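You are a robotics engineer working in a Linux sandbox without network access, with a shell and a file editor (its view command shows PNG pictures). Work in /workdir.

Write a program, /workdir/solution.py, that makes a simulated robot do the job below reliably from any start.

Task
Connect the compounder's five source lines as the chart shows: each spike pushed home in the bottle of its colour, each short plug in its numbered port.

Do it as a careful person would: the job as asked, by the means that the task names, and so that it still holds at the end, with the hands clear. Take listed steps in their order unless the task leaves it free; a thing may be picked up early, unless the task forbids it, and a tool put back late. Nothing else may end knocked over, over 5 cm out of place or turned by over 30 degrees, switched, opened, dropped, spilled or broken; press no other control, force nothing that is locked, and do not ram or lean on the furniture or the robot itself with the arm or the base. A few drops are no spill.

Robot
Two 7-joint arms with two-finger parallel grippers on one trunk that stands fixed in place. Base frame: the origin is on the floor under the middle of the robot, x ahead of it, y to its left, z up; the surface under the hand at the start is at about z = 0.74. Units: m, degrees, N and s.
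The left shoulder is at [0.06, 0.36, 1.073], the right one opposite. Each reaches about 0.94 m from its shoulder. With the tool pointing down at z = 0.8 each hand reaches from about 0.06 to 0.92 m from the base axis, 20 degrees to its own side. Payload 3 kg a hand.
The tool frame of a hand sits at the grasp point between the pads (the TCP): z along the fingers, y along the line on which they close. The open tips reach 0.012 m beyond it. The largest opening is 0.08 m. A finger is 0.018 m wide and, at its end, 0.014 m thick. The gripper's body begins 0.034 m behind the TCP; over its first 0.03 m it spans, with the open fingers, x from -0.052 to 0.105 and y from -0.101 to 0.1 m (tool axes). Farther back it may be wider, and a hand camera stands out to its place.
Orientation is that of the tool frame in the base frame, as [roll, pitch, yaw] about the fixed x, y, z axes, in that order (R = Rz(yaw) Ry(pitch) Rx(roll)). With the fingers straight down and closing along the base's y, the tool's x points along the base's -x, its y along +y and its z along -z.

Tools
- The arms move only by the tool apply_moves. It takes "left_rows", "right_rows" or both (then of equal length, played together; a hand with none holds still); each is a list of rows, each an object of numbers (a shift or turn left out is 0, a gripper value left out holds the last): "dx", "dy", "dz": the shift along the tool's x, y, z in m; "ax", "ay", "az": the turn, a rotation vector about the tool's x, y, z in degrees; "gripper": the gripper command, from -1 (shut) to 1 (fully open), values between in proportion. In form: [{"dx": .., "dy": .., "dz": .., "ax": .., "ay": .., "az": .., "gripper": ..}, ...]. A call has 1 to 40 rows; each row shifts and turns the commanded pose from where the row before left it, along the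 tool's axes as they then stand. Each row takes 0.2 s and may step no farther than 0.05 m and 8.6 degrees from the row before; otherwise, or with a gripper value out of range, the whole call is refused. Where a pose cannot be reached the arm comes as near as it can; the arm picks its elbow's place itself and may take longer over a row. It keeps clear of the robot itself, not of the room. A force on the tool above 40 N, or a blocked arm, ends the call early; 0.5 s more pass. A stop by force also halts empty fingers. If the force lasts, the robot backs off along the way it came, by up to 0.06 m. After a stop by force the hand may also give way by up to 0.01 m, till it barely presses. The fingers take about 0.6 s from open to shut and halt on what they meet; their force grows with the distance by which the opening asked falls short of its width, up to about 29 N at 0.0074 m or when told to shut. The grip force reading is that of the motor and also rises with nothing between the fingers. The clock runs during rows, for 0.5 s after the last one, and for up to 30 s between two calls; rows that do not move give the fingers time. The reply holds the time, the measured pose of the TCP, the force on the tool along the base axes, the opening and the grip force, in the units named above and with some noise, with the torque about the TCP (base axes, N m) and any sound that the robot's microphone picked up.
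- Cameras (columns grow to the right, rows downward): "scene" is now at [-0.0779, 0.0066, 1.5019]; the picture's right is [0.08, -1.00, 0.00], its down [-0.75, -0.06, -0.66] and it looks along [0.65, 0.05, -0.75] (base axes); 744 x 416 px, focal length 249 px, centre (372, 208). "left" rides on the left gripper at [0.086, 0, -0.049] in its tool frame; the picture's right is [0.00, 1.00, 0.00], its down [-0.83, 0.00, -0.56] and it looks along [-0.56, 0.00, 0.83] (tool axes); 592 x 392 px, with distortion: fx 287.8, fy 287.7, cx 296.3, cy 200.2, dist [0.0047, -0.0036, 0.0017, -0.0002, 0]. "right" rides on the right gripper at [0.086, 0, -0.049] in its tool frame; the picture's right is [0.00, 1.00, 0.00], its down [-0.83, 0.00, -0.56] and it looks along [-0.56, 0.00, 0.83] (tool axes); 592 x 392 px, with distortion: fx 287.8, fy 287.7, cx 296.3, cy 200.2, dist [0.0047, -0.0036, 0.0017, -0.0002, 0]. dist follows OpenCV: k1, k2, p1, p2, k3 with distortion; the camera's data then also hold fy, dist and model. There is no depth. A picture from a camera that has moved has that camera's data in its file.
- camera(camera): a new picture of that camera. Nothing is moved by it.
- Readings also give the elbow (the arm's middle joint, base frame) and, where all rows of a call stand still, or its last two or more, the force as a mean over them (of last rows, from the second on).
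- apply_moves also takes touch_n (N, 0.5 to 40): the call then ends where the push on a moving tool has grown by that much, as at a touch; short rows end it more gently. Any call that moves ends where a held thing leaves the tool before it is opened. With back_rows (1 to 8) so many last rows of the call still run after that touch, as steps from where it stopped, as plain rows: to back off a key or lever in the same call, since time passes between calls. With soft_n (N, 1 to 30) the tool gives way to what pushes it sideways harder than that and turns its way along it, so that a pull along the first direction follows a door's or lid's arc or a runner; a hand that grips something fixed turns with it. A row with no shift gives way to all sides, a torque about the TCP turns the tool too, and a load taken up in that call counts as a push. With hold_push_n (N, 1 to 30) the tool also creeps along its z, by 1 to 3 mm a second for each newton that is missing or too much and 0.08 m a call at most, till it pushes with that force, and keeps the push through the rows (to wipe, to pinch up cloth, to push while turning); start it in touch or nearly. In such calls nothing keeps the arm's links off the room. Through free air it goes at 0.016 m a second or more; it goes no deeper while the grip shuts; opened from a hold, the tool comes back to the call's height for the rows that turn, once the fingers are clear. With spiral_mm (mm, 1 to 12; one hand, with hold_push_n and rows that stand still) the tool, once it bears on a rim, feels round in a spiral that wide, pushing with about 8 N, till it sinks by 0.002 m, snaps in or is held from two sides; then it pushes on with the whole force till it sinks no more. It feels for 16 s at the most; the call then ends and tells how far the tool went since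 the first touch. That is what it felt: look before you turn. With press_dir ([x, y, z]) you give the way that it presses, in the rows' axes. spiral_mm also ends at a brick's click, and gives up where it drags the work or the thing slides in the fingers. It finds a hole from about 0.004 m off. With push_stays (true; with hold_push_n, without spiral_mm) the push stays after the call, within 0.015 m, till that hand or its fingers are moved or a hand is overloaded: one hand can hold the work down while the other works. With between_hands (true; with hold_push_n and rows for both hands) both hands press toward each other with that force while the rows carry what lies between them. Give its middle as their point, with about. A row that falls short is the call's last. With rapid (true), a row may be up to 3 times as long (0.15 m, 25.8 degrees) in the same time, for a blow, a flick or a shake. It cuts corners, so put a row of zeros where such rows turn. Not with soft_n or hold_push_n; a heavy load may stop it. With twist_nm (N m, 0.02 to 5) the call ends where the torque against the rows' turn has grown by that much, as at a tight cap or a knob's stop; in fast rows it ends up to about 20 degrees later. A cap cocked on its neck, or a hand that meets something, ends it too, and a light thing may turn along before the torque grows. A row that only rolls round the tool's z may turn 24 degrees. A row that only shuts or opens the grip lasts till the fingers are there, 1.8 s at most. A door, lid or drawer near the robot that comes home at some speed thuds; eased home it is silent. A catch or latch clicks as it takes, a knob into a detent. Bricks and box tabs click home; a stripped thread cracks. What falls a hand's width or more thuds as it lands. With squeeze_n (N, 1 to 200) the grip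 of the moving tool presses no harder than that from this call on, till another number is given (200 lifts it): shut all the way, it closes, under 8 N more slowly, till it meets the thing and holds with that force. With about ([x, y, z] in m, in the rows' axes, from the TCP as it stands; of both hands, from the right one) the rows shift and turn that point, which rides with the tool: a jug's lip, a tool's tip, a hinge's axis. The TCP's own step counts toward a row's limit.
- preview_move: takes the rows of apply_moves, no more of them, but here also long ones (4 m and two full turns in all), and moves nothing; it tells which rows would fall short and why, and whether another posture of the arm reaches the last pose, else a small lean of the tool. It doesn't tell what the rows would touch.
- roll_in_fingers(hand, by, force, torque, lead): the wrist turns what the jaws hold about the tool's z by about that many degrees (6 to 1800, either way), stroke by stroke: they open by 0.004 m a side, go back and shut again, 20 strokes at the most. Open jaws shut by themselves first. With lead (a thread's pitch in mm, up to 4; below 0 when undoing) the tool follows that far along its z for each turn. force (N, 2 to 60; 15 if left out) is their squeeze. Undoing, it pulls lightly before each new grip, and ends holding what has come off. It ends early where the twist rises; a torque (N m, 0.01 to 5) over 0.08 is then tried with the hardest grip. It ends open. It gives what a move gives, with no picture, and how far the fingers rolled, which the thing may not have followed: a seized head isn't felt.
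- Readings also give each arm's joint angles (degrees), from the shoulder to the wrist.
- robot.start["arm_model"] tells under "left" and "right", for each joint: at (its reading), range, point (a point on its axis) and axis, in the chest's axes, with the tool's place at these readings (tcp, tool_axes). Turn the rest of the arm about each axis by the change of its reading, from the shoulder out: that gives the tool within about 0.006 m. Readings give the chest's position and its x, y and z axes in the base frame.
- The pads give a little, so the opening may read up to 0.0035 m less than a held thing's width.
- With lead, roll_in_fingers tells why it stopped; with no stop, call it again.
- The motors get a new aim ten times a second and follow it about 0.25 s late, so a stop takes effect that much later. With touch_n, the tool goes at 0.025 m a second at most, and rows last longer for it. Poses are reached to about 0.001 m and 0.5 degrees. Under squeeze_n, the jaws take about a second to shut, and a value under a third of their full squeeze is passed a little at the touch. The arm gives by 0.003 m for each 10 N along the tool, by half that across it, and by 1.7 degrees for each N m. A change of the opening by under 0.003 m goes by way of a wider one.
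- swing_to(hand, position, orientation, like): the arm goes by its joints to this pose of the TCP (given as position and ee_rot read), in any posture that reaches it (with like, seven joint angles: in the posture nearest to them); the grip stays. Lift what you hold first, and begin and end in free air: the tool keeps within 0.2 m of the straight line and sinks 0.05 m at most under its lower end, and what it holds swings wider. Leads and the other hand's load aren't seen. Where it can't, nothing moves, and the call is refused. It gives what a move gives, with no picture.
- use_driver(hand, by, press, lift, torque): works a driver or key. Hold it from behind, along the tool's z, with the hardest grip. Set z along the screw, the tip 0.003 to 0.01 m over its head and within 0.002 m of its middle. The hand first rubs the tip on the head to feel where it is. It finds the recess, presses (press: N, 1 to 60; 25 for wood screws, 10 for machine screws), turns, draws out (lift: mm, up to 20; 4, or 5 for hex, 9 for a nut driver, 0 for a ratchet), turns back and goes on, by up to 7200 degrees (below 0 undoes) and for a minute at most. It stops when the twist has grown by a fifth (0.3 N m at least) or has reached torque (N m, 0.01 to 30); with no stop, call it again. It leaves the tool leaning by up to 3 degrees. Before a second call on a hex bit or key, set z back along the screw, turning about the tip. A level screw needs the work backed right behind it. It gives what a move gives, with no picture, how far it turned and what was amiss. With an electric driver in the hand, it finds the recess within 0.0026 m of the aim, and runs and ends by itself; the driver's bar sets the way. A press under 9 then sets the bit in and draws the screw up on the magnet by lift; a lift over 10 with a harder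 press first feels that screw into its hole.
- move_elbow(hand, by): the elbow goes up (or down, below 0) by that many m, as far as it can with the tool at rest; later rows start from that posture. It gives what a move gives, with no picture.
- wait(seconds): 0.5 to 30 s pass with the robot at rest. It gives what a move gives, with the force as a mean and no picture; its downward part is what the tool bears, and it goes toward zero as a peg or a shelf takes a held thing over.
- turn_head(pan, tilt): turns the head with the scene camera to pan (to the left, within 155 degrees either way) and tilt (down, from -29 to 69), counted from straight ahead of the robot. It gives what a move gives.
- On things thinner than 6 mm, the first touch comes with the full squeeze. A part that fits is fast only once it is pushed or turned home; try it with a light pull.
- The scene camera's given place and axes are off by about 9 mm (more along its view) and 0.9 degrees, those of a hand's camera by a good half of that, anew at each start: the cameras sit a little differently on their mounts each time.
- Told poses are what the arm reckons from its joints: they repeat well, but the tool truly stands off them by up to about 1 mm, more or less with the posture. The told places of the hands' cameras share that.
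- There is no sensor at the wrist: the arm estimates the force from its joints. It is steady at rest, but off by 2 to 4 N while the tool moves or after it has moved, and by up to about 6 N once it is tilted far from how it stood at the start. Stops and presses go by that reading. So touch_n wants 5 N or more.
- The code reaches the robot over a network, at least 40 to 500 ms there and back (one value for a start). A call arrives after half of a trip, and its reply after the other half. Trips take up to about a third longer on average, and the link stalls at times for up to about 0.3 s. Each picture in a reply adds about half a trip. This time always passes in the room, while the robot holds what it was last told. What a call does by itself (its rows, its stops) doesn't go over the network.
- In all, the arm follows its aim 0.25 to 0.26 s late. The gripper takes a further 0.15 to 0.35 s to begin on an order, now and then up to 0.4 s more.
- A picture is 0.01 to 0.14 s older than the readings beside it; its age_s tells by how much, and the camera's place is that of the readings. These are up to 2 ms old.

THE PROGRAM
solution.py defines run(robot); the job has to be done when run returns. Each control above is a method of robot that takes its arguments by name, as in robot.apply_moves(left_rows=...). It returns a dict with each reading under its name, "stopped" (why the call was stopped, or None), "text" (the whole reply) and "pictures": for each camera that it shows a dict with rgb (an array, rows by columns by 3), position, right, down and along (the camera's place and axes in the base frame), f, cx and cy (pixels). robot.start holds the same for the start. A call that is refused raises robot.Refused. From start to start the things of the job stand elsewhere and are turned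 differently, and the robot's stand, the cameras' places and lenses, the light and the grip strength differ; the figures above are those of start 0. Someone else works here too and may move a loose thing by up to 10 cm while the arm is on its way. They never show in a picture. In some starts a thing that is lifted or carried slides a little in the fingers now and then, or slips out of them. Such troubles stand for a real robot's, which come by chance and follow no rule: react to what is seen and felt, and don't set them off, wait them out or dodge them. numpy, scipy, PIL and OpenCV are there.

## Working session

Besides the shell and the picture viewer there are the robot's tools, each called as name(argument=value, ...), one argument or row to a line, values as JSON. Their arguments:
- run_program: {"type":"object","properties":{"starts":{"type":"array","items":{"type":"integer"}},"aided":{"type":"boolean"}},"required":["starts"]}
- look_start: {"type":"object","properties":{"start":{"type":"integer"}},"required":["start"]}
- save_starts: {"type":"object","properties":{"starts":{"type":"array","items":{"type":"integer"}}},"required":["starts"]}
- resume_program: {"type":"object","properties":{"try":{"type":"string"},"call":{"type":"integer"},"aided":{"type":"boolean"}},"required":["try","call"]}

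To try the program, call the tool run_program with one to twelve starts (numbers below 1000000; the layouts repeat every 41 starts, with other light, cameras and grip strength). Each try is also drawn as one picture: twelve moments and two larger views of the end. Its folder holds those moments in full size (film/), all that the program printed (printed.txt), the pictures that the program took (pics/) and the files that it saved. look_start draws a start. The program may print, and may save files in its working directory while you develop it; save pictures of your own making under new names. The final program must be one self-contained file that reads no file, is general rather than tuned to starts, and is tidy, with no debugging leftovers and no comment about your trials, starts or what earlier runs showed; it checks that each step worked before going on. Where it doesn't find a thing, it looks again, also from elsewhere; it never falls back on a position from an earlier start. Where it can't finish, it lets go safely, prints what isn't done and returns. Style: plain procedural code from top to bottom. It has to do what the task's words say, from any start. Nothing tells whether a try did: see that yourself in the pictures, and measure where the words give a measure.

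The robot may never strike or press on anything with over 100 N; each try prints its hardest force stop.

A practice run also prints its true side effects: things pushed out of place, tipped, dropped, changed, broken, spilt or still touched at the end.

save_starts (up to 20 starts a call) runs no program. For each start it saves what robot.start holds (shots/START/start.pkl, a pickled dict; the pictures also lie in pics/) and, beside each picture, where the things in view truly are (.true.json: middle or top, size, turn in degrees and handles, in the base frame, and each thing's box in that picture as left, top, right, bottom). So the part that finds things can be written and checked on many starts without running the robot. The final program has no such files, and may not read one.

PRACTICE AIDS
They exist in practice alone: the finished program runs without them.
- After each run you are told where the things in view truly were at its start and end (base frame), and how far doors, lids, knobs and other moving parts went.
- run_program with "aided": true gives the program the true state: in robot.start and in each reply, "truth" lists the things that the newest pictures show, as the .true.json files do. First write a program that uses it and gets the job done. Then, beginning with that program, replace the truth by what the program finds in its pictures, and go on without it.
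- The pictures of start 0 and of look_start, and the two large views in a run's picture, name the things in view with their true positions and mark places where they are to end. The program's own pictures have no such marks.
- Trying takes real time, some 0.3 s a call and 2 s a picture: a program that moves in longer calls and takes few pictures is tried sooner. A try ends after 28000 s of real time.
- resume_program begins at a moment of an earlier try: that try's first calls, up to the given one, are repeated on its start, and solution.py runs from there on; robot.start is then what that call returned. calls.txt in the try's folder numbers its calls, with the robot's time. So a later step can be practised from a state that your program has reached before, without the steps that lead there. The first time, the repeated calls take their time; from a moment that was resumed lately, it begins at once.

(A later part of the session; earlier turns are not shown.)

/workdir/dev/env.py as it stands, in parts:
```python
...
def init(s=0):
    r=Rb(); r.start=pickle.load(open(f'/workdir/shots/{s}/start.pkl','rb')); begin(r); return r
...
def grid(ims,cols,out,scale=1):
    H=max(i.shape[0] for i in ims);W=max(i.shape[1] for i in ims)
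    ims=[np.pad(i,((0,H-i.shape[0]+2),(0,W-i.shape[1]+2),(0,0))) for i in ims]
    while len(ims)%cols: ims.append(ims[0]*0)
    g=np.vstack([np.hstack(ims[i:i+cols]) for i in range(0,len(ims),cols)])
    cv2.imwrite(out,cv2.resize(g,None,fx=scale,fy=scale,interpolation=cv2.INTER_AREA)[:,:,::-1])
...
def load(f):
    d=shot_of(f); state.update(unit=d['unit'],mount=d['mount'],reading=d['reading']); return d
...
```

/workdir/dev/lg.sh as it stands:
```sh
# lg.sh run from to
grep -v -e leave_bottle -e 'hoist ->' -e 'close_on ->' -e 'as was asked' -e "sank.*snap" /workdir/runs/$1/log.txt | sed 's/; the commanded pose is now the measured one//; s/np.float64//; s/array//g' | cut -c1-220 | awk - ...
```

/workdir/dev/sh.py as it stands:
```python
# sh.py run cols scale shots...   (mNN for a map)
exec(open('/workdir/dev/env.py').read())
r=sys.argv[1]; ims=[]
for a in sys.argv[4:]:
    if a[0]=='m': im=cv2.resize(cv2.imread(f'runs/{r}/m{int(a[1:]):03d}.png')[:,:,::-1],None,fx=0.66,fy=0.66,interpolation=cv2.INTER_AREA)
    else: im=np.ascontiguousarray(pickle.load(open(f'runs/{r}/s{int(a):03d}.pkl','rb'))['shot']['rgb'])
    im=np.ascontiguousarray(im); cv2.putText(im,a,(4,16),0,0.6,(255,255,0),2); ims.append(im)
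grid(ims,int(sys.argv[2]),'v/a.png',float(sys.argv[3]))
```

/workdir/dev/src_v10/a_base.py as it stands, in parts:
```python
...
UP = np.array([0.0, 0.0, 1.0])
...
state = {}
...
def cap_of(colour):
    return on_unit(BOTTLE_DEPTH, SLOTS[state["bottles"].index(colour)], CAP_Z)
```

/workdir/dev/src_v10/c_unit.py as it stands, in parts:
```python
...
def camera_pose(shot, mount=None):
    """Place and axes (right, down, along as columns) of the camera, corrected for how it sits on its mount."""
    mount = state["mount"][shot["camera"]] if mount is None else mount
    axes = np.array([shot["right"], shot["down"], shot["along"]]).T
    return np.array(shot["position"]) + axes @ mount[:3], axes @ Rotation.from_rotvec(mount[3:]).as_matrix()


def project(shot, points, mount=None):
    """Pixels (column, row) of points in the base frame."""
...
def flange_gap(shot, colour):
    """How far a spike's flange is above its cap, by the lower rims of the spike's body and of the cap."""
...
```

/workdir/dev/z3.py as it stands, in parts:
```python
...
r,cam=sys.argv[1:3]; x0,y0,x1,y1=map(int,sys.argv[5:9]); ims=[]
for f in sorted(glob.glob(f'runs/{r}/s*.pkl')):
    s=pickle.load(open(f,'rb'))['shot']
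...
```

```bash
cd /workdir; sh dev/lg.sh 065_start118 0 9999 | cut -c1-200 | grep -v elbow | head -130
```

```text
(1) (2) (3) (4) (5) (6) (7) (8) (9) (10) (11) (12) (13) (14) (15) [56] work_on red plug
[56] shift_line red plug
(16) [65]    grasp right [ 0.6028 -0.3605] 255 0.022 
[74]    closed 0.0022 0.7535
[74]    cable_route -> (([ 0.4017, -0.2698,  1.0732]), ([ 0.3612, -0.0402,  0.77  ]), (190.0))
(17) (18) [107] work_on blue plug
(19) [112]    grasp right [ 0.6704 -0.4187] 8 0.023 
[118]    closed 0.0136 0.7531
[118]    route [0.3338 0.0577 1.22  ] -43.0 spike at [0.3192 0.0715]
(20) [138]    depth 11.8 [] 0.0136
[149]    pushed blue plug [0.0005 0.0003 0.0043] ['heard: snap'] 9
(21) (22) [159]    landed [-0.038 -0.006] -9 graspable
[159] work_on green plug
[159] shift_line green plug
(23) [165]    grasp right [ 0.5251 -0.2205] 330 0.022 
[174]    closed 0.0029 0.7533
[174]    cable_route -> (([ 0.545 , -0.3313,  1.0928]), ([ 0.4186, -0.5503,  0.77  ]), (-30.0))
(24) (25) [194] work_on green plug
(26) [199]    grasp right [ 0.5732 -0.4493] 44 0.023 
[205]    closed 0.0134 0.7543
[205]    route [0.3446 0.2104 1.22  ] -37.0 spike at [0.3285 0.2223]
(27) [224]    depth 11.5 [] 0.0134
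[233]    pushed green plug [0.0002 0.0002 0.0028] ['heard: snap'] 6
(28) (29) [242]    landed [-0.031  0.012] 3 graspable
[242] work_on red plug
(30) [253]    grasp left [ 0.3737 -0.2489] -84 0.023 
[259]    closed 0.0136 0.753
[259]    route [ 0.3473 -0.2826  1.22  ] 34.0 spike at [ 0.3307 -0.2939]
(31) [276]    depth 5.0 [] 0.0136
[283]    pushed red plug [ 0.0018 -0.0002 -0.0011] ['heard: snap'] 5
(32) [288]    landed ?
[288] work_on purple plug
[288] shift_line purple plug
(33) [295]    grasp left [0.5317 0.1519] 285 0.022 
[304]    closed 0.0029 0.7532
[304]    cable_route -> (([0.525 , 0.1913, 1.0643]), ([0.4128, 0.3856, 0.77  ]), (210.0))
(34) (35) [327] work_on purple plug
(36) [333]    grasp left [0.4731 0.1919] -60 0.023 
[339]    closed 0.0134 0.7545
[339]    route [0.4622 0.112  1.22  ] -98.0 spike at [0.4651 0.1317]
(37) [354]    depth 6.8 [] 0.0134
[363]    pushed purple plug [ 0.0018 -0.0004 -0.0017] ['heard: snap'] 6
(38) (39) [370]    landed [-0.02   0.009] -1 graspable
[370] work_on yellow plug
[370] free_line yellow
[370] survey_round yellow
(40) (41) (42) (43) (44) (45) [400]   FAIL in free_line Setback the yellow line cannot be taken where it lies [0.648  0.2852 0.8654] [ -0.2  24.6   7.5 118.1  -5.4  37.5 100.8] 0.0552
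[400]   SETBACK in work_on ('yellow', 'plug')
[400] tidy_up
[404] check_seats
(46) [407]    housing 0.99 [ 0.8 -0. ] 0.0
[407] survey_table
(47) (48) (49) (50) [427] work_on yellow plug
[427] free_line yellow
[427] survey_round yellow
(51) (52) (53) (54) [451]    grasp left [0.6848 0.255 ] 95 0.038 
[460]    closed 0.0264 0.7534
[460]   FAIL in freeing_goal Setback there is no room to draw the yellow line away [0.6848 0.2545 0.7534] [  8.2  43.3   1.3 105.6  -1.4  31.2 105.4] 0.0264
[460]   SETBACK in work_on ('yellow', 'plug')
[460] tidy_up
[468] check_seats
(55) [472]    housing 0.99 [ 0.  -0.8] 0.0
[472] survey_table
(56) (57) (58) (59) [491] work_on purple spike
(60) [500]    grasp right [0.4556 0.1156] 80 0.025  risk 0.0
[507]    closed 0.0156 0.7534
(61) [510]    housing 0.80 [-0.7 -0. ] 0.0
(62) [519]    depth 6.2 [] 0.0156
[519]    pivot -1.0 []
[529]    pushed purple spike [-0.0013  0.0003 -0.0009] ['heard: snap'] 7
(63) [530]    gap purple 0.55
(64) [557] work_on yellow plug
[557] free_line yellow
(65) (66) [577]    grasp left [0.6844 0.2567] 95 0.037 
[587]    closed 0.0268 0.7533
[587]   FAIL in freeing_goal Setback there is no room to draw the yellow line away [0.6839 0.2562 0.7533] [  8.2  43.1   1.3 105.9  -2.4  30.9 106.2] 0.0268
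[587]   SETBACK in work_on ('yellow', 'plug')
[587] tidy_up
[595] check_seats
(67) [598]    housing 0.99 [ 0.8 -0. ] 0.0
[598] survey_table
(68) (69) (70) (71) [617] work_on yellow plug
[617] free_line yellow
(72) [628]    grasp left [0.5168 0.388 ] 0 0.054 
[638]    closed 0.0073 0.7534
[638]    freeing_goal -> (([0.642, 0.344, 0.743]), ([0.4216, 0.285 , 0.784 ]))
(73) [651] check_seats
(74) [654]    housing 0.99 [ 0.  -0.8] 0.0
[654] work_on yellow plug
[654] shift_line yellow plug
(75) (76) (77) (78) [664]    grasp left [0.4978 0.2806] 0 0.022 
[672]    closed 0.0057 0.7534
[672]    cable_route -> (([0.525 , 0.2513, 1.207 ]), ([0.3415, 0.5692, 0.77  ]), (300.0))
(79) (80) [695] work_on yellow plug
[695] free_line yellow
[695] survey_round yellow
(81) (82) (83) [706]    grasp left [0.3128 0.6438] 70 0.022 
[714]    closed 0.0057 0.7536
[714]    freeing_goal -> (([0.424, 0.45 , 0.743]), ([0.2741, 0.7096, 0.784 ]))
(84) [725] check_seats
(85) [731]    housing 0.99 [ 0.8 -0. ] 0.0
[731] work_on yellow plug
[731] free_line yellow
[731] survey_round yellow
(86) (87) (88) (89) [749]    grasp left [0.2822 0.6471] 105 0.022 
[758]    closed 0.0031 0.7533
[758]    freeing_goal -> (([0.384, 0.532, 0.743]), ([0.2894, 0.7349, 0.784 ]))
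(90) [770] check_seats
(91) [776]    housing 0.99 [ 0.  -0.8] 0.0
[776] work_on yellow plug
[776] shift_line yellow plug
(92) [782]    grasp left [0.2795 0.7281] 90 0.022 
[791]    closed 0.0031 0.7534
[791]    cable_route -> (([0.3183, 0.6902, 1.1981]), ([0.3805, 1.0429, 0.77  ]), (440.0))
(93) (94) [812] work_on yellow plug
[812] look_for yellow
[812] survey_table
(95) (96) (97) (98) (99) (100) (101) (102) (103) (104) (105) [866] free_line yellow
[866]   FAIL in free_line Setback the yellow line cannot be taken where it lies [ 0.7384 -0.3003  1.0492] [-1.5 37.7  9.6 65.  -4.1 92.8  7.3] 0.0801
[866]   SETBACK in work_on ('yellow', 'plug')
[866] tidy_up
[867] check_seats
(106) [869]    housing 0.99 [ 0.8 -0.8] 0.0
[869] survey_table
(107) (108) (109) (110) [887] work_on yellow plug
[887] look_for yellow
[887] survey_table
(111) (112) (113) (114) (115) (116) (117) (118) (119) (120) (121) [937] free_line yellow
[937]   FAIL in free_line Setback the yellow line cannot be taken where it lies [ 0.7373 -0.2994  1.0475] [ 4.8 36.9 -0.1 66.1  1.1 92.   4.5] 0.0801
[937]   SETBACK in work_on ('yellow', 'plug')
```

```bash
cd /workdir; for s in 153 116 115 117 118 120 122 125 127 129 130 131; do echo "== $s"; grep -E -e 'gap|draw_cable|FAIL|thud|pop|NOT SEEN|LINED|force' runs/065_start$s/log.txt | cut -c1-110 | tr '\n' ';' | sed 's/   */ /g' | cut -c1-1200; echo; done
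```

```text
== 153
[545] gap purple 0.30;[632] FAIL in cable_route Setback there is no free place for the red line [0.4534 0.1885 0.753 ] [ 24.6 24.;[717] gap yellow 0.55;[796] gap green -0.20;[857] ! ['heard: pop'] [0.4189 0.1301 0.9295] [-0.7, 1.0, -0.9];[870] NOT SEEN seated red plug;[872] NOT SEEN seated red plug;[875] NOT SEEN seated red plug;[1040] gap red 0.05;[1122] gap blue -0.45;

== 116
[416] ! ['heard: thud'] [ 0.5719 -0.1936 1.2168] [0.9, 0.2, -0.2];[442] NOT SEEN seated blue plug;[542] gap purple -0.95;[729] gap red -0.20;[804] gap blue 0.05;[871] gap yellow 0.05;[920] ! ['heard: pop'] [0.3737 0.1106 0.7841] [1.0, 0.9, 0.1];[928] NOT SEEN seated green plug;[929] NOT SEEN seated green plug;[931] NOT SEEN seated green plug;[1230] gap green 4.80;[1230] draw_cable_aside right green 1;[1250] gap green 0.05;

== 115
[279] ! row 1 (right hand): the force on the tool passed its limit at 40 N (the readings are from [] [ 0.6;[575] gap purple 0.55;[652] gap red -0.20;[769] gap green 0.80;[843] gap yellow -0.20;[938] gap blue -0.20;[982] NOT SEEN seated purple plug;

== 117
[288] ! row 1 (right hand): the force on the tool passed its limit at 40 N (the readings are from [] [ 0.7;[554] gap purple 0.05;[628] gap red 0.55;[693] gap yellow 0.05;[771] gap green 0.05;[843] gap blue -0.20;

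== 118
[400] FAIL in free_line Setback the yellow line cannot be taken where it lies [0.648 0.2852 0.8654] [ -0.2 ;[460] FAIL in freeing_goal Setback there is no room to draw the yellow line away [0.6848 0.2545 0.7534] [ 8;[530] gap purple 0.55;[587] FAIL in freeing_goal Setback there is no room to draw the yellow line away [0.6839 0.2562 0.7533] [ 8;[866] FAIL in free_line Setback the yellow line cannot be taken where it lies [ 0.7384 -0.3003 1.0492] [-1.;[937] FAIL in free_line Setback the yellow line cannot be taken where it lies [ 0.7373 -0.2994 1.0475] [ 4.;[1052] gap red 0.05;[1101] ! row 9 (right hand): the held thing left the tool ['heard: thud'] [0.395 0.1067 0.8763] [-0.4, 0.6;[1101] FAIL in work_on Setback the right hand was stopped on its way [0.395 0.1067 0.8763] [ 29.1 21.4 24;[1169] gap green -0.20;[1231] gap blue 0.80;[1299] FAIL in free_line Setback the yellow line cannot be taken where it lies [ 0.7375 -0.2996 1.0492] [-4;[1370] FAIL in free_line Setback the yellow line cannot be taken where it lies [ 0.7374 -0.3019 1.0473] [-0;[1434] FAIL in free_line Setback the yellow line cannot be taken where it lies [0.6625 0.5982 1.0543] [-17.3;[1467] FAIL in free_line Setback the

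== 120
[429] FAIL in free_line Setback the red line cannot be taken where it lies [ 0.7782 -0.216 0.8656] [ 9.4;[638] gap red 0.30;[719] gap green 0.30;[811] ! ['heard: pop'] [0.4317 0.0536 0.901 ] [1.2, 0.1, 1.7];[822] NOT SEEN seated purple plug;[823] NOT SEEN seated purple plug;[826] NOT SEEN seated purple plug;[1014] gap purple 0.30;[1084] gap yellow -0.45;[1162] gap blue -1.20;

== 122
[641] gap yellow 1.55;[641] draw_cable_aside left yellow 1;[659] gap yellow 2.55;[659] draw_cable_aside left yellow -1;[678] gap yellow 2.05;[678] draw_cable_aside left yellow 1;[695] gap yellow 1.30;[695] draw_cable_aside left yellow -1;[714] gap yellow 1.55;[831] gap purple -0.20;[902] gap red 11.05;[902] draw_cable_aside left red 1;[924] gap red 0.30;[1018] gap green 0.55;[1089] gap blue 0.80;

== 125
[320] ! row 1 (right hand): the force on the tool passed its limit at 40 N (the readings are from [] [ 0.7;[715] gap purple 0.30;[811] gap red -0.20;[936] gap green 0.05;[1003] gap yellow -0.20;[1079] gap blue 0.30;

== 127
[774] gap red 0.05;[863] gap purple 1.55;[863] draw_cable_aside right purple 1;[886] gap purple 0.05;[962] gap green 0.55;[1052] gap yellow 4.05;[1052] draw_cable_aside left yellow 1;[1075] gap yellow 1.05;[1138] ! row 3 (right hand): the force on the tool passed its limit at 40 N (the readings are from [] [ 0.;[1140] FAIL in shift_line Setback the fingers did not close on the blue cable [ 0.4152 -0.2833 0.7541] [ 2;[1210] ! ['heard: thud'] [0.4371 0.7392 1.0953] [-1.2, 0.3, -0.5];[1298] gap blue 0.05;

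== 129
[529] gap purple 0.05;[656] gap red -0.45;[731] gap green 0.30;[805] gap yellow 0.05;[880] gap blue -0.20;

== 130
[692] gap purple 0.05;[776] gap red -0.20;[889] gap green 0.30;[969] gap yellow -0.20;[1035] gap blue 0.05;

== 131
[459] ! row 1 (right hand): the force on the tool passed its limit at 40 N (the readings are from [] [0.34;[803] FAIL in shift_line Setback a finger came down on something beside the green cable [ 0.6758 -0.3973 0.;[1240] gap yellow 0.55;[1312] gap green 0.55;[1373] gap purple 0.30;[1446] gap red 0.55;[1518] gap blue 0.05;
```

```bash
cd /workdir; python dev/sh.py 065_start118 4 0.62 m39 42 43 45 m50 53 54 m71 72 73 m74 m78 79 80 m80 83 m84 m90 92 93 94 m94
```

```text
[ WARN:0@0.251] global loadsave.cpp:275 findDecoder imread_('runs/065_start118/m074.png'): can't open/read file: check file path/integrity
Traceback (most recent call last):
  File "/workdir/dev/sh.py", line 5, in <module>
    if a[0]=='m': im=cv2.resize(cv2.imread(f'runs/{r}/m{int(a[1:]):03d}.png')[:,:,::-1],None,fx=0.66,fy=0.66,interpolation=cv2.INTER_AREA)
                                ~~~~~~~~~~~~~~~~~~~~~~~~~~~~~~~~~~~~~~~~~~~~~^^^^^^^^^^
TypeError: 'NoneType' object is not subscriptable
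```

View /workdir/v/a.png

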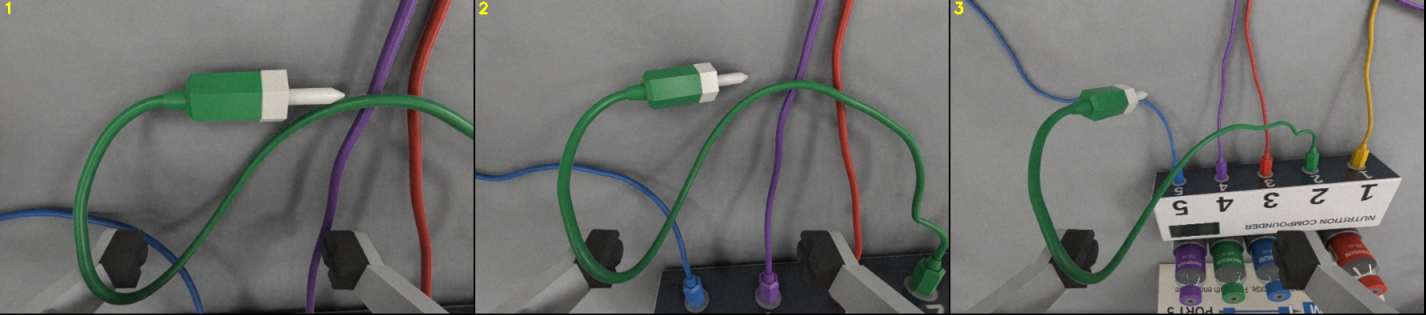

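```bash
cd /workdir; python dev/sh.py 065_start118 4 0.72 m39 42 43 45 m50 53 m71 72 73 m78 79 80 m80 83 m84 m90 92 93 94 m94
```

```text
(no output)
```

View /workdir/v/a.png

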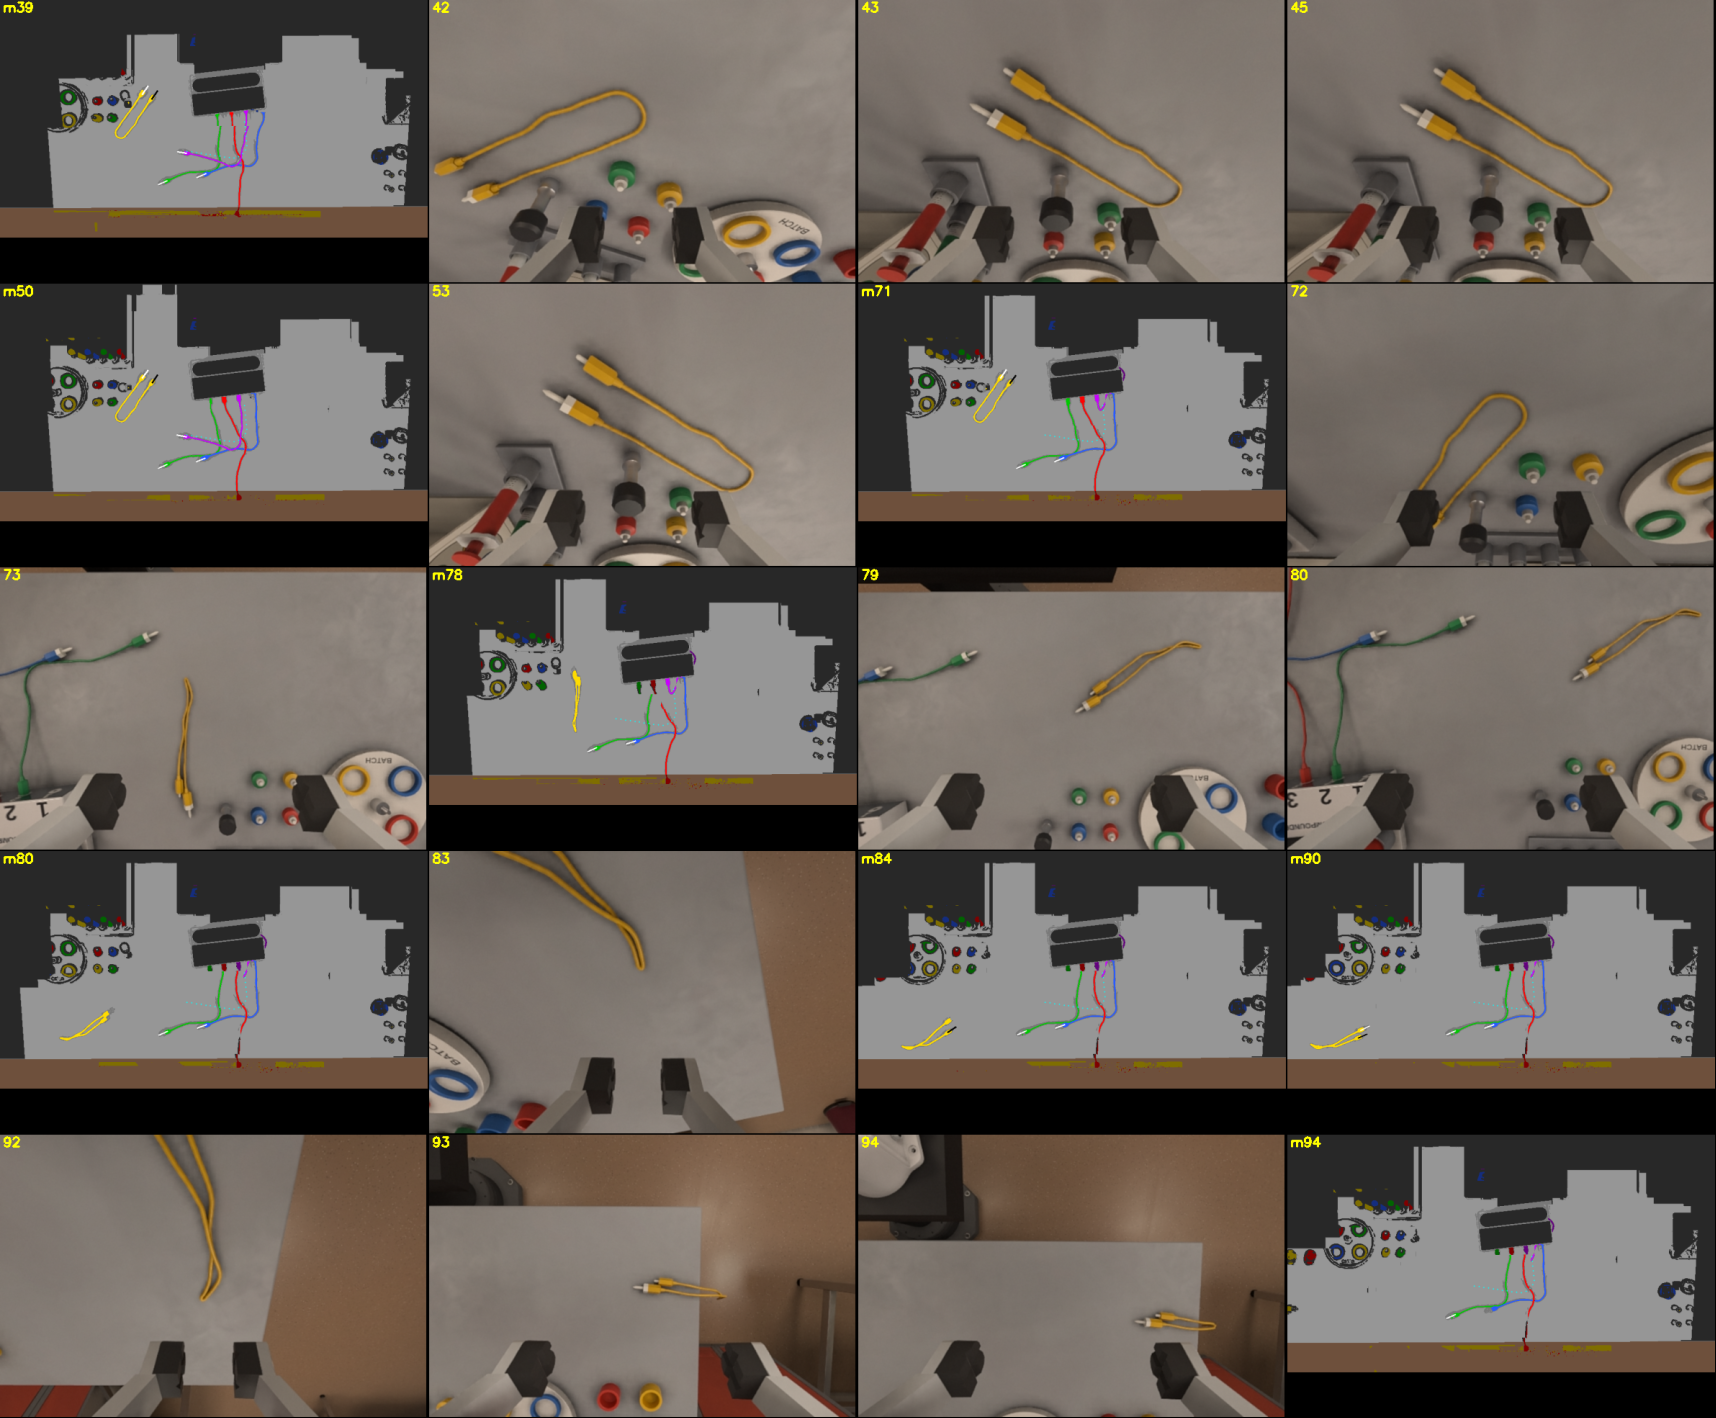

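```bash
cd /workdir; sh dev/lg.sh 065_start122 600 730 | cut -c1-160; sh dev/lg.sh 065_start127 1100 9999 | cut -c1-160;  sh dev/lg.sh 065_start120 1140 9999 | cut -c1-160; ls runs/065_start127/film | tail -4; ls runs/065_start120/s*.pkl | tail -1; ls runs/065_start122/s*.pkl | tail -1
```

```text
(56) [604]    grasp left [0.3024 0.0775] -120 0.025  risk 0.0
[610]    closed 0.0156 0.754
(57) [615]    housing 0.96 [1.5 0. ] 0.0
[615]    elbow left [-14.  -6.  36. 146.   2.  29.  12.] 3
(58) [628]    depth 7.5 [] 0.0156
[628]    pivot -6.5 []
[636]    ! row 3 (left hand): it sank and bears again, or is held from two sides [] [0.7403 0.1238 0.8917] [1.8, -1.6, 2.2]
[638]    !  ['heard: snap'] [0.7426 0.1235 0.8856] [0.1, -1.6, 22.9]
[639]    pushed yellow spike [0.0003 0.0015 0.0023] ['heard: snap'] 7
(59) [641]    gap yellow 1.55
[641] draw_cable_aside left yellow 1
[649] press_afresh left [0.7413 0.1253 0.885 ] [[ 0.     -0.0447  0.999 ]
(60) [659]    gap yellow 2.55
[659] draw_cable_aside left yellow -1
[667] press_afresh left [0.7413 0.1253 0.885 ] [[ 0.     -0.0447  0.999 ]
(61) [678]    gap yellow 2.05
[678] draw_cable_aside left yellow 1
[686] press_afresh left [0.7413 0.1253 0.885 ] [[ 0.     -0.0447  0.999 ]
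(62) [695]    gap yellow 1.30
[695] draw_cable_aside left yellow -1
[703] press_afresh left [0.7413 0.1253 0.885 ] [[ 0.     -0.0447  0.999 ]
(63) [714]    gap yellow 1.55
(76) [1105] work_on blue spike
[1105] shift_line blue spike
(77) [1120]    elbow left [ 37. -18. -76. 117. -19.  68.  -1.] 1
(78) [1130]    grasp right [ 0.4149 -0.2831] 60 0.022 
[1138]    ! row 3 (right hand): the force on the tool passed its limit at 40 N (the readings are from  [] [ 0.4155 -0.2833  0.7533] [0.5, 0.1, 0.2]
[1140]   FAIL in shift_line Setback the fingers did not close on the blue cable [ 0.4152 -0.2833  0.7541] [  2.1  20.    3.5 157.6 -28.1   2.9 -26.7] 0.0
[1140]   SETBACK in work_on ('blue', 'spike')
[1140] tidy_up
[1144] check_seats
(79) [1147]    housing 0.86 [0. 0.] 0.0
[1147] survey_table
(80) (81) (82) (83) [1169] work_on blue spike
[1169] shift_line blue spike
[1175]    elbow left [ 40.  56.  42.  60. -35.  75. -43.] 2
(84) [1182]    grasp left [ 0.3997 -0.3205] 240 0.022 
[1193]    closed 0.0034 0.7538
[1193]    cable_route -> (([ 0.395 , -0.3287,  0.8893]), ([ 0.4196, -0.286 ,  0.77  ]), (240.0))
[1210]    !  ['heard: thud'] [0.4371 0.7392 1.0953] [-1.2, 0.3, -0.5]
[1210]    elbow left [  4.  -5. -49. 118.  -4.  65. -12.] 1
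(85) [1217] work_on blue spike
[1217] shift_line blue spike
[1221]    elbow right [ -5.   4.  37. 132.  -4.  45.  19.] 2
(86) [1227]    grasp right [ 0.5056 -0.0884] 0 0.022 
[1239]    closed 0.0031 0.7544
[1239]    cable_route -> (([ 0.4617, -0.0502,  0.8959]), ([ 0.452 , -0.1052,  0.77  ]), (80.0))
(87) [1254] work_on blue spike
(88) [1261]    grasp right [ 0.4593 -0.0568] 80 0.025  risk 0.0
[1269]    closed 0.0156 0.7536
(89) [1273]    housing 0.85 [ 0.8 -0. ] 0.0
(90) [1283]    depth 5.8 [] 0.0156
[1283]    pivot -20.0 []
[1296]    pushed blue spike [-0.0075 -0.0013 -0.0003] ['heard: snap'] 8
(91) [1298]    gap blue 0.05
[1326] check_seats
(92) [1329]    housing 0.83 [0. 0.] 0.0
[1336]    elbow right [  5.  -4. -49. 117.  -3.  66. -12.] 1
[1155]    ! row 3 (left hand): it sank and bears again, or is held from two sides [] [0.7337 0.0756 0.8891] [-3.4, -1.5, 4.8]
[1159]    !  ['heard: snap'] [0.7371 0.0753 0.8814] [-1.3, -1.1, 29.0]
[1161]    pushed blue spike [-0.0035 -0.0019  0.0002] ['heard: snap'] 19
(105) [1162]    gap blue -1.20
[1188] check_seats
(106) [1189]    housing 0.90 [1.5 0.7] 0.0
[1194]    elbow left [ -1.  -4. -44. 118.  -3.  65. -13.] 1
08_812s.png
09_958s.png
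10_1180s.png
11_1339s.png
runs/065_start120/s106.pkl
runs/065_start122/s085.pkl
```

View /workdir/runs/065_start127/film.png

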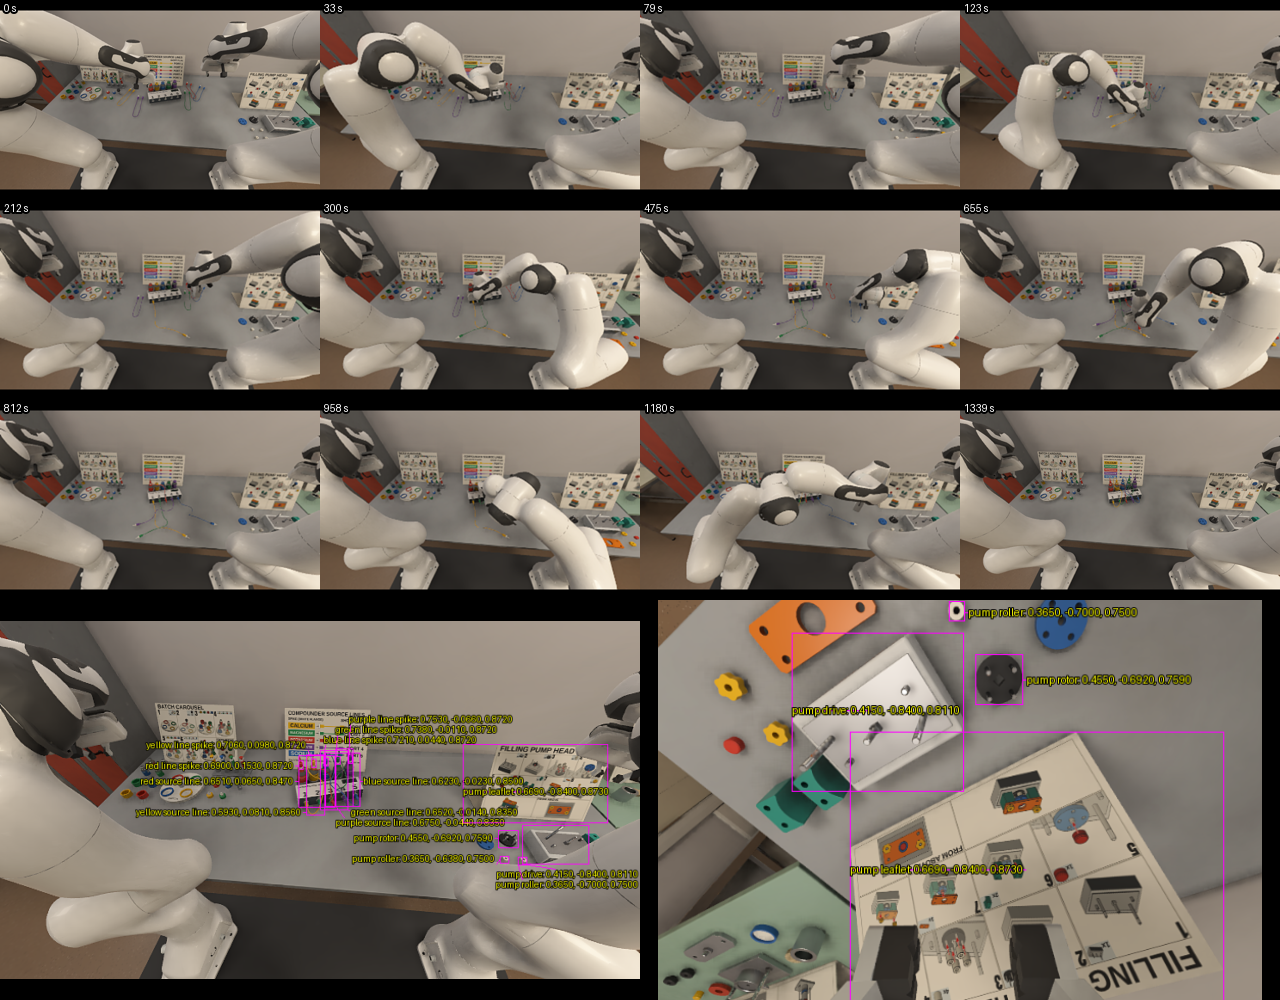

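```bash
cd /workdir; cat > dev/t34.py <<'E'
exec(open('/workdir/dev/env.py').read())
ims=[]
for r,n,box in (('065_start127',92,(150,60,450,330)),('065_start120',106,(150,60,450,330)),('065_start122',85,(150,60,450,330)),('065_start122',59,(196,160,396,340)),('065_start122',60,(196,160,396,340)),('065_start122',63,(196,160,396,340))):
    im=pickle.load(open(f'runs/{r}/s{n:03d}.pkl','rb'))['shot']['rgb'][box[1]:box[3],box[0]:box[2]]
    ims.append(cv2.resize(np.ascontiguousarray(im),(560,504),interpolation=cv2.INTER_CUBIC))
grid(ims,3,'v/a.png')
E
python dev/t34.py
```

```text
(no output)
```

View /workdir/v/a.png

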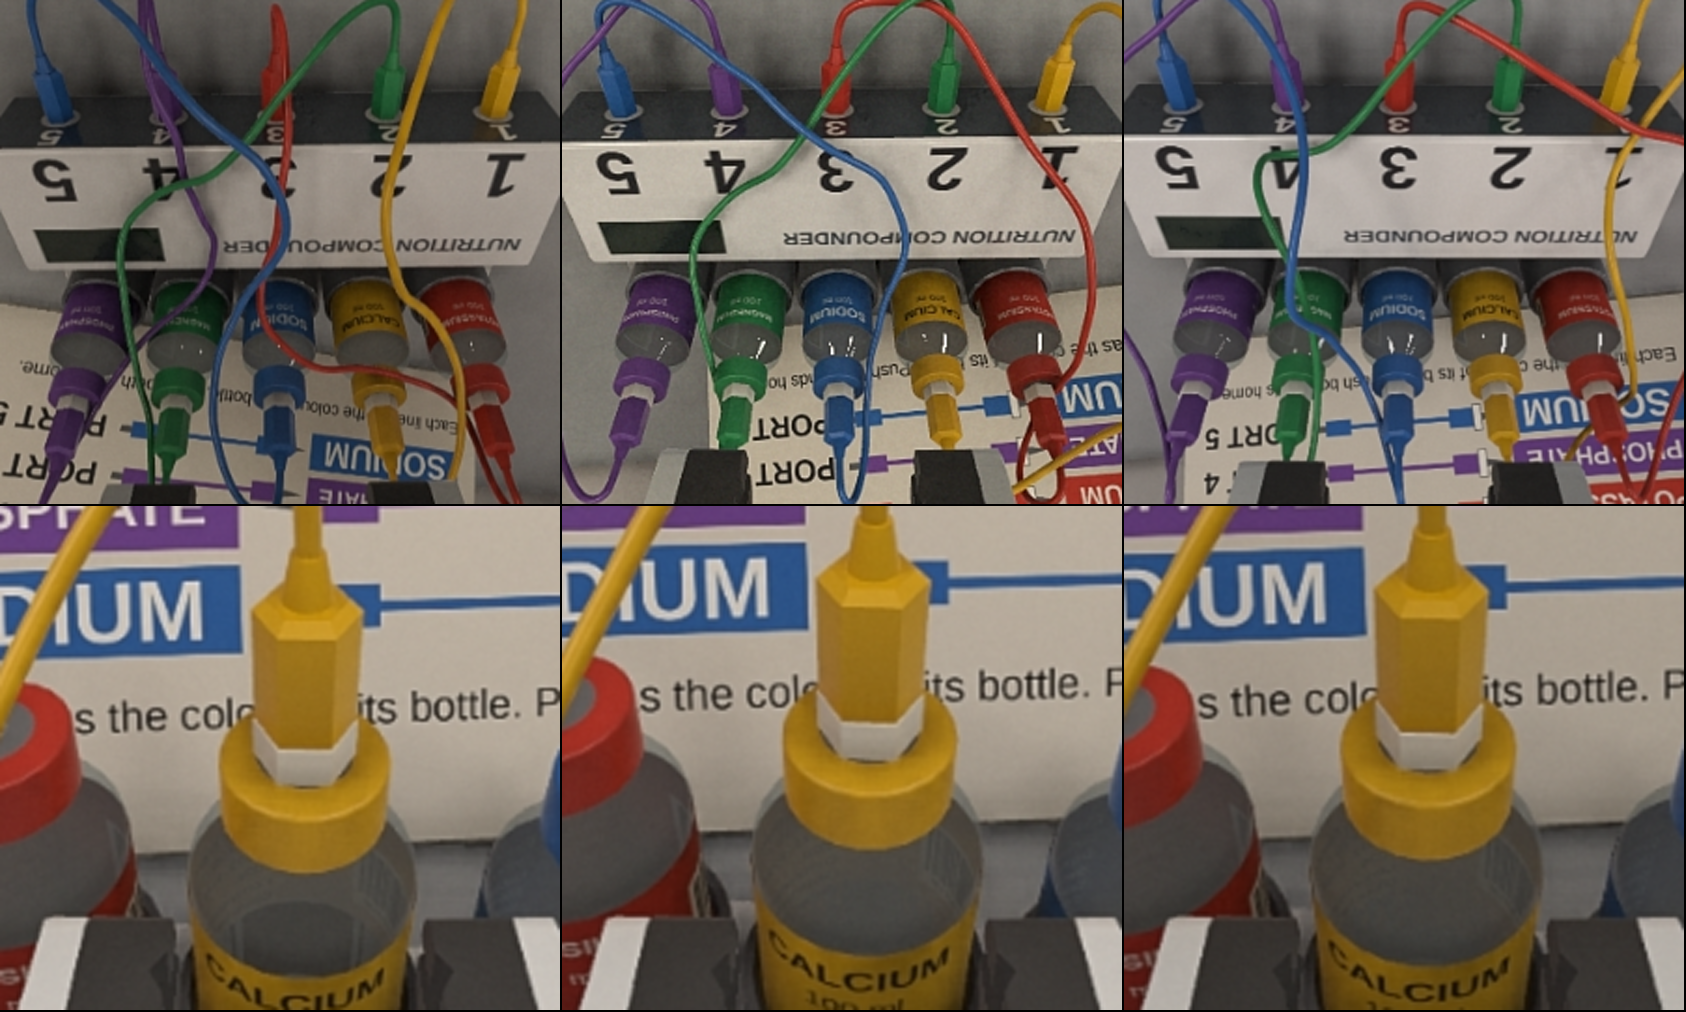

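```bash
cd /workdir; sh dev/lg.sh 065_start120 600 1090 | grep -v -e elbow -e housing| cut -c1-130 | head -70; cat > dev/t34.py <<'E'
exec(open('/workdir/dev/env.py').read())
import re
init(0)
ims=[]; r='065_start120'
for f in sorted(glob.glob(f'runs/{r}/s*.pkl'))[55:]:
    d=load(f); state['bottles']=['red','yellow','blue','green','purple']; sh=d['shot']
    if ('red','spike') not in d['seated']: continue
    c=cap_of('red'); p=project(sh,c+0.005*UP); dist=np.linalg.norm(camera_pose(sh)[0]-c); el=(camera_pose(sh)[0]-c)[2]/dist
    if dist>0.3 or el>0.8 or not(20<p[0]<572 and 20<p[1]<372): continue
    h=0.03*288/dist
    M=np.array([[2*h/280,0,p[0]-h],[0,2*h/280,p[1]-h]])
    im=cv2.warpAffine(np.ascontiguousarray(sh['rgb']),M,(280,280),flags=cv2.INTER_CUBIC|cv2.WARP_INVERSE_MAP)
    cv2.putText(im,f[-7:-4]+' %.1f'%(flange_gap(sh,'red')*1e3),(4,16),0,0.6,(255,255,0),2); ims.append(im)
grid(ims[:18],6,'v/a.png')
E
python dev/t34.py
```

```text
(59) [606]    grasp left [ 0.4613 -0.2293] -60 0.025  risk 0.0
[612]    closed 0.0155 0.754
(61) [625]    depth 9.2 [] 0.0152
[625]    pivot -2.5 []
[633]    ! row 3 (left hand): it sank and bears again, or is held from two sides [] [0.7537 0.1867 0.8826] [-2.9, -2.3, 3.0]
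[635]    !  ['heard: snap'] [0.7547 0.1865 0.882 ] [-8.0, -0.5, 24.8]
[637]    pushed red spike [-0.0033 -0.0011  0.0008] ['heard: snap'] 8
(62) [638]    gap red 0.30
(63) [667] work_on green spike
(64) [684]    grasp right [0.2359 0.0245] -148 0.025  risk 0.0
[690]    closed 0.0158 0.7546
(66) [706]    depth 8.8 [] 0.0152
[706]    pivot -2.5 []
[714]    ! row 3 (right hand): it sank and bears again, or is held from two sides [] [0.7241 0.0194 0.886 ] [-1.8, -1.0, 3.7]
[716]    !  ['heard: snap'] [0.7247 0.0198 0.8829] [-4.7, -4.8, 20.6]
[717]    pushed green spike [-0.0024 -0.0006  0.0014] ['heard: snap'] 8
(67) [719]    gap green 0.30
(68) [745] work_on purple spike
[745] shift_line purple spike
(69) [756]    grasp right [0.3273 0.2716] 135 0.022 
[764]    closed 0.0025 0.7531
[764]    cable_route -> (([0.4617, 0.1498, 0.8983]), ([0.4516, 0.0925, 0.77  ]), (80.0))
(70) (71) [780] work_on purple spike
[780] shift_line purple spike
(72) [798]    grasp left [0.4397 0.0165] 15 0.022 
[808]    closed 0.0025 0.7534
[808]    cable_route -> (([0.4323, 0.0536, 0.901 ]), ([0.4791, 0.0928, 0.77  ]), (400.0))
[811]    !  ['heard: pop'] [0.4317 0.0536 0.901 ] [1.2, 0.1, 1.7]
(73) [819] check_seats
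[822]    NOT SEEN seated purple plug
(75) [823]    NOT SEEN seated purple plug
(76) [826]    NOT SEEN seated purple plug
[826] survey_table
(77) (78) (79) (80) [845] work_on purple plug
[845] free_line purple
(81) [857]    grasp left [0.4911 0.1085] 15 0.022 
[865]    closed 0.0025 0.7533
[865]    freeing_goal -> (([0.61 , 0.068, 0.743]), ([0.3738, 0.1096, 0.784 ]))
(82) [877] check_seats
[879] work_on purple plug
(84) [882]    grasp left [0.4978 0.0954] -28 0.023 
[889]    closed 0.0136 0.7543
[889]    route [ 0.365  -0.2482  1.22  ] 37.0 spike at [ 0.3489 -0.2601]
(85) [907]    depth 7.5 [] 0.0136
[916]    pushed purple plug [ 0.0001 -0.0003 -0.0006] ['heard: snap'] 5
(86) (87) [923]    landed [-0.032 -0.006] -17 graspable
[923] work_on purple spike
(88) [933] shift_line purple spike
(89) [954]    grasp right [ 0.387 -0.205] 210 0.024 
[962]    closed 0.0025 0.7532
[962]    cable_route -> (([ 0.5106, -0.2234,  0.8785]), ([ 0.5468, -0.2103,  0.77  ]), (200.0))
(90) (91) [980] work_on purple spike
(92) [986]    grasp right [ 0.571  -0.2606] -82 0.025  risk 2.0
[992]    closed 0.0139 0.7538
(94) [1003]    depth 6.2 [] 0.0139
[1003]    pivot -2.5 []
[1012]    pushed purple spike [-0.0018  0.0001  0.0005] ['heard: snap'] 5
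(95) [1014]    gap purple 0.30
(96) [1040] work_on yellow spike
(97) [1053]    grasp left [0.4192 0.0818] -88 0.025  risk 0.0
[1059]    closed 0.0155 0.7537
(99) [1073]    depth 7.2 [] 0.0155
[1073]    pivot -0.5 []
[1082]    pushed yellow spike [-0.0019 -0.0017 -0.0015] ['heard: snap'] 5
(100) [1084]    gap yellow -0.45
```

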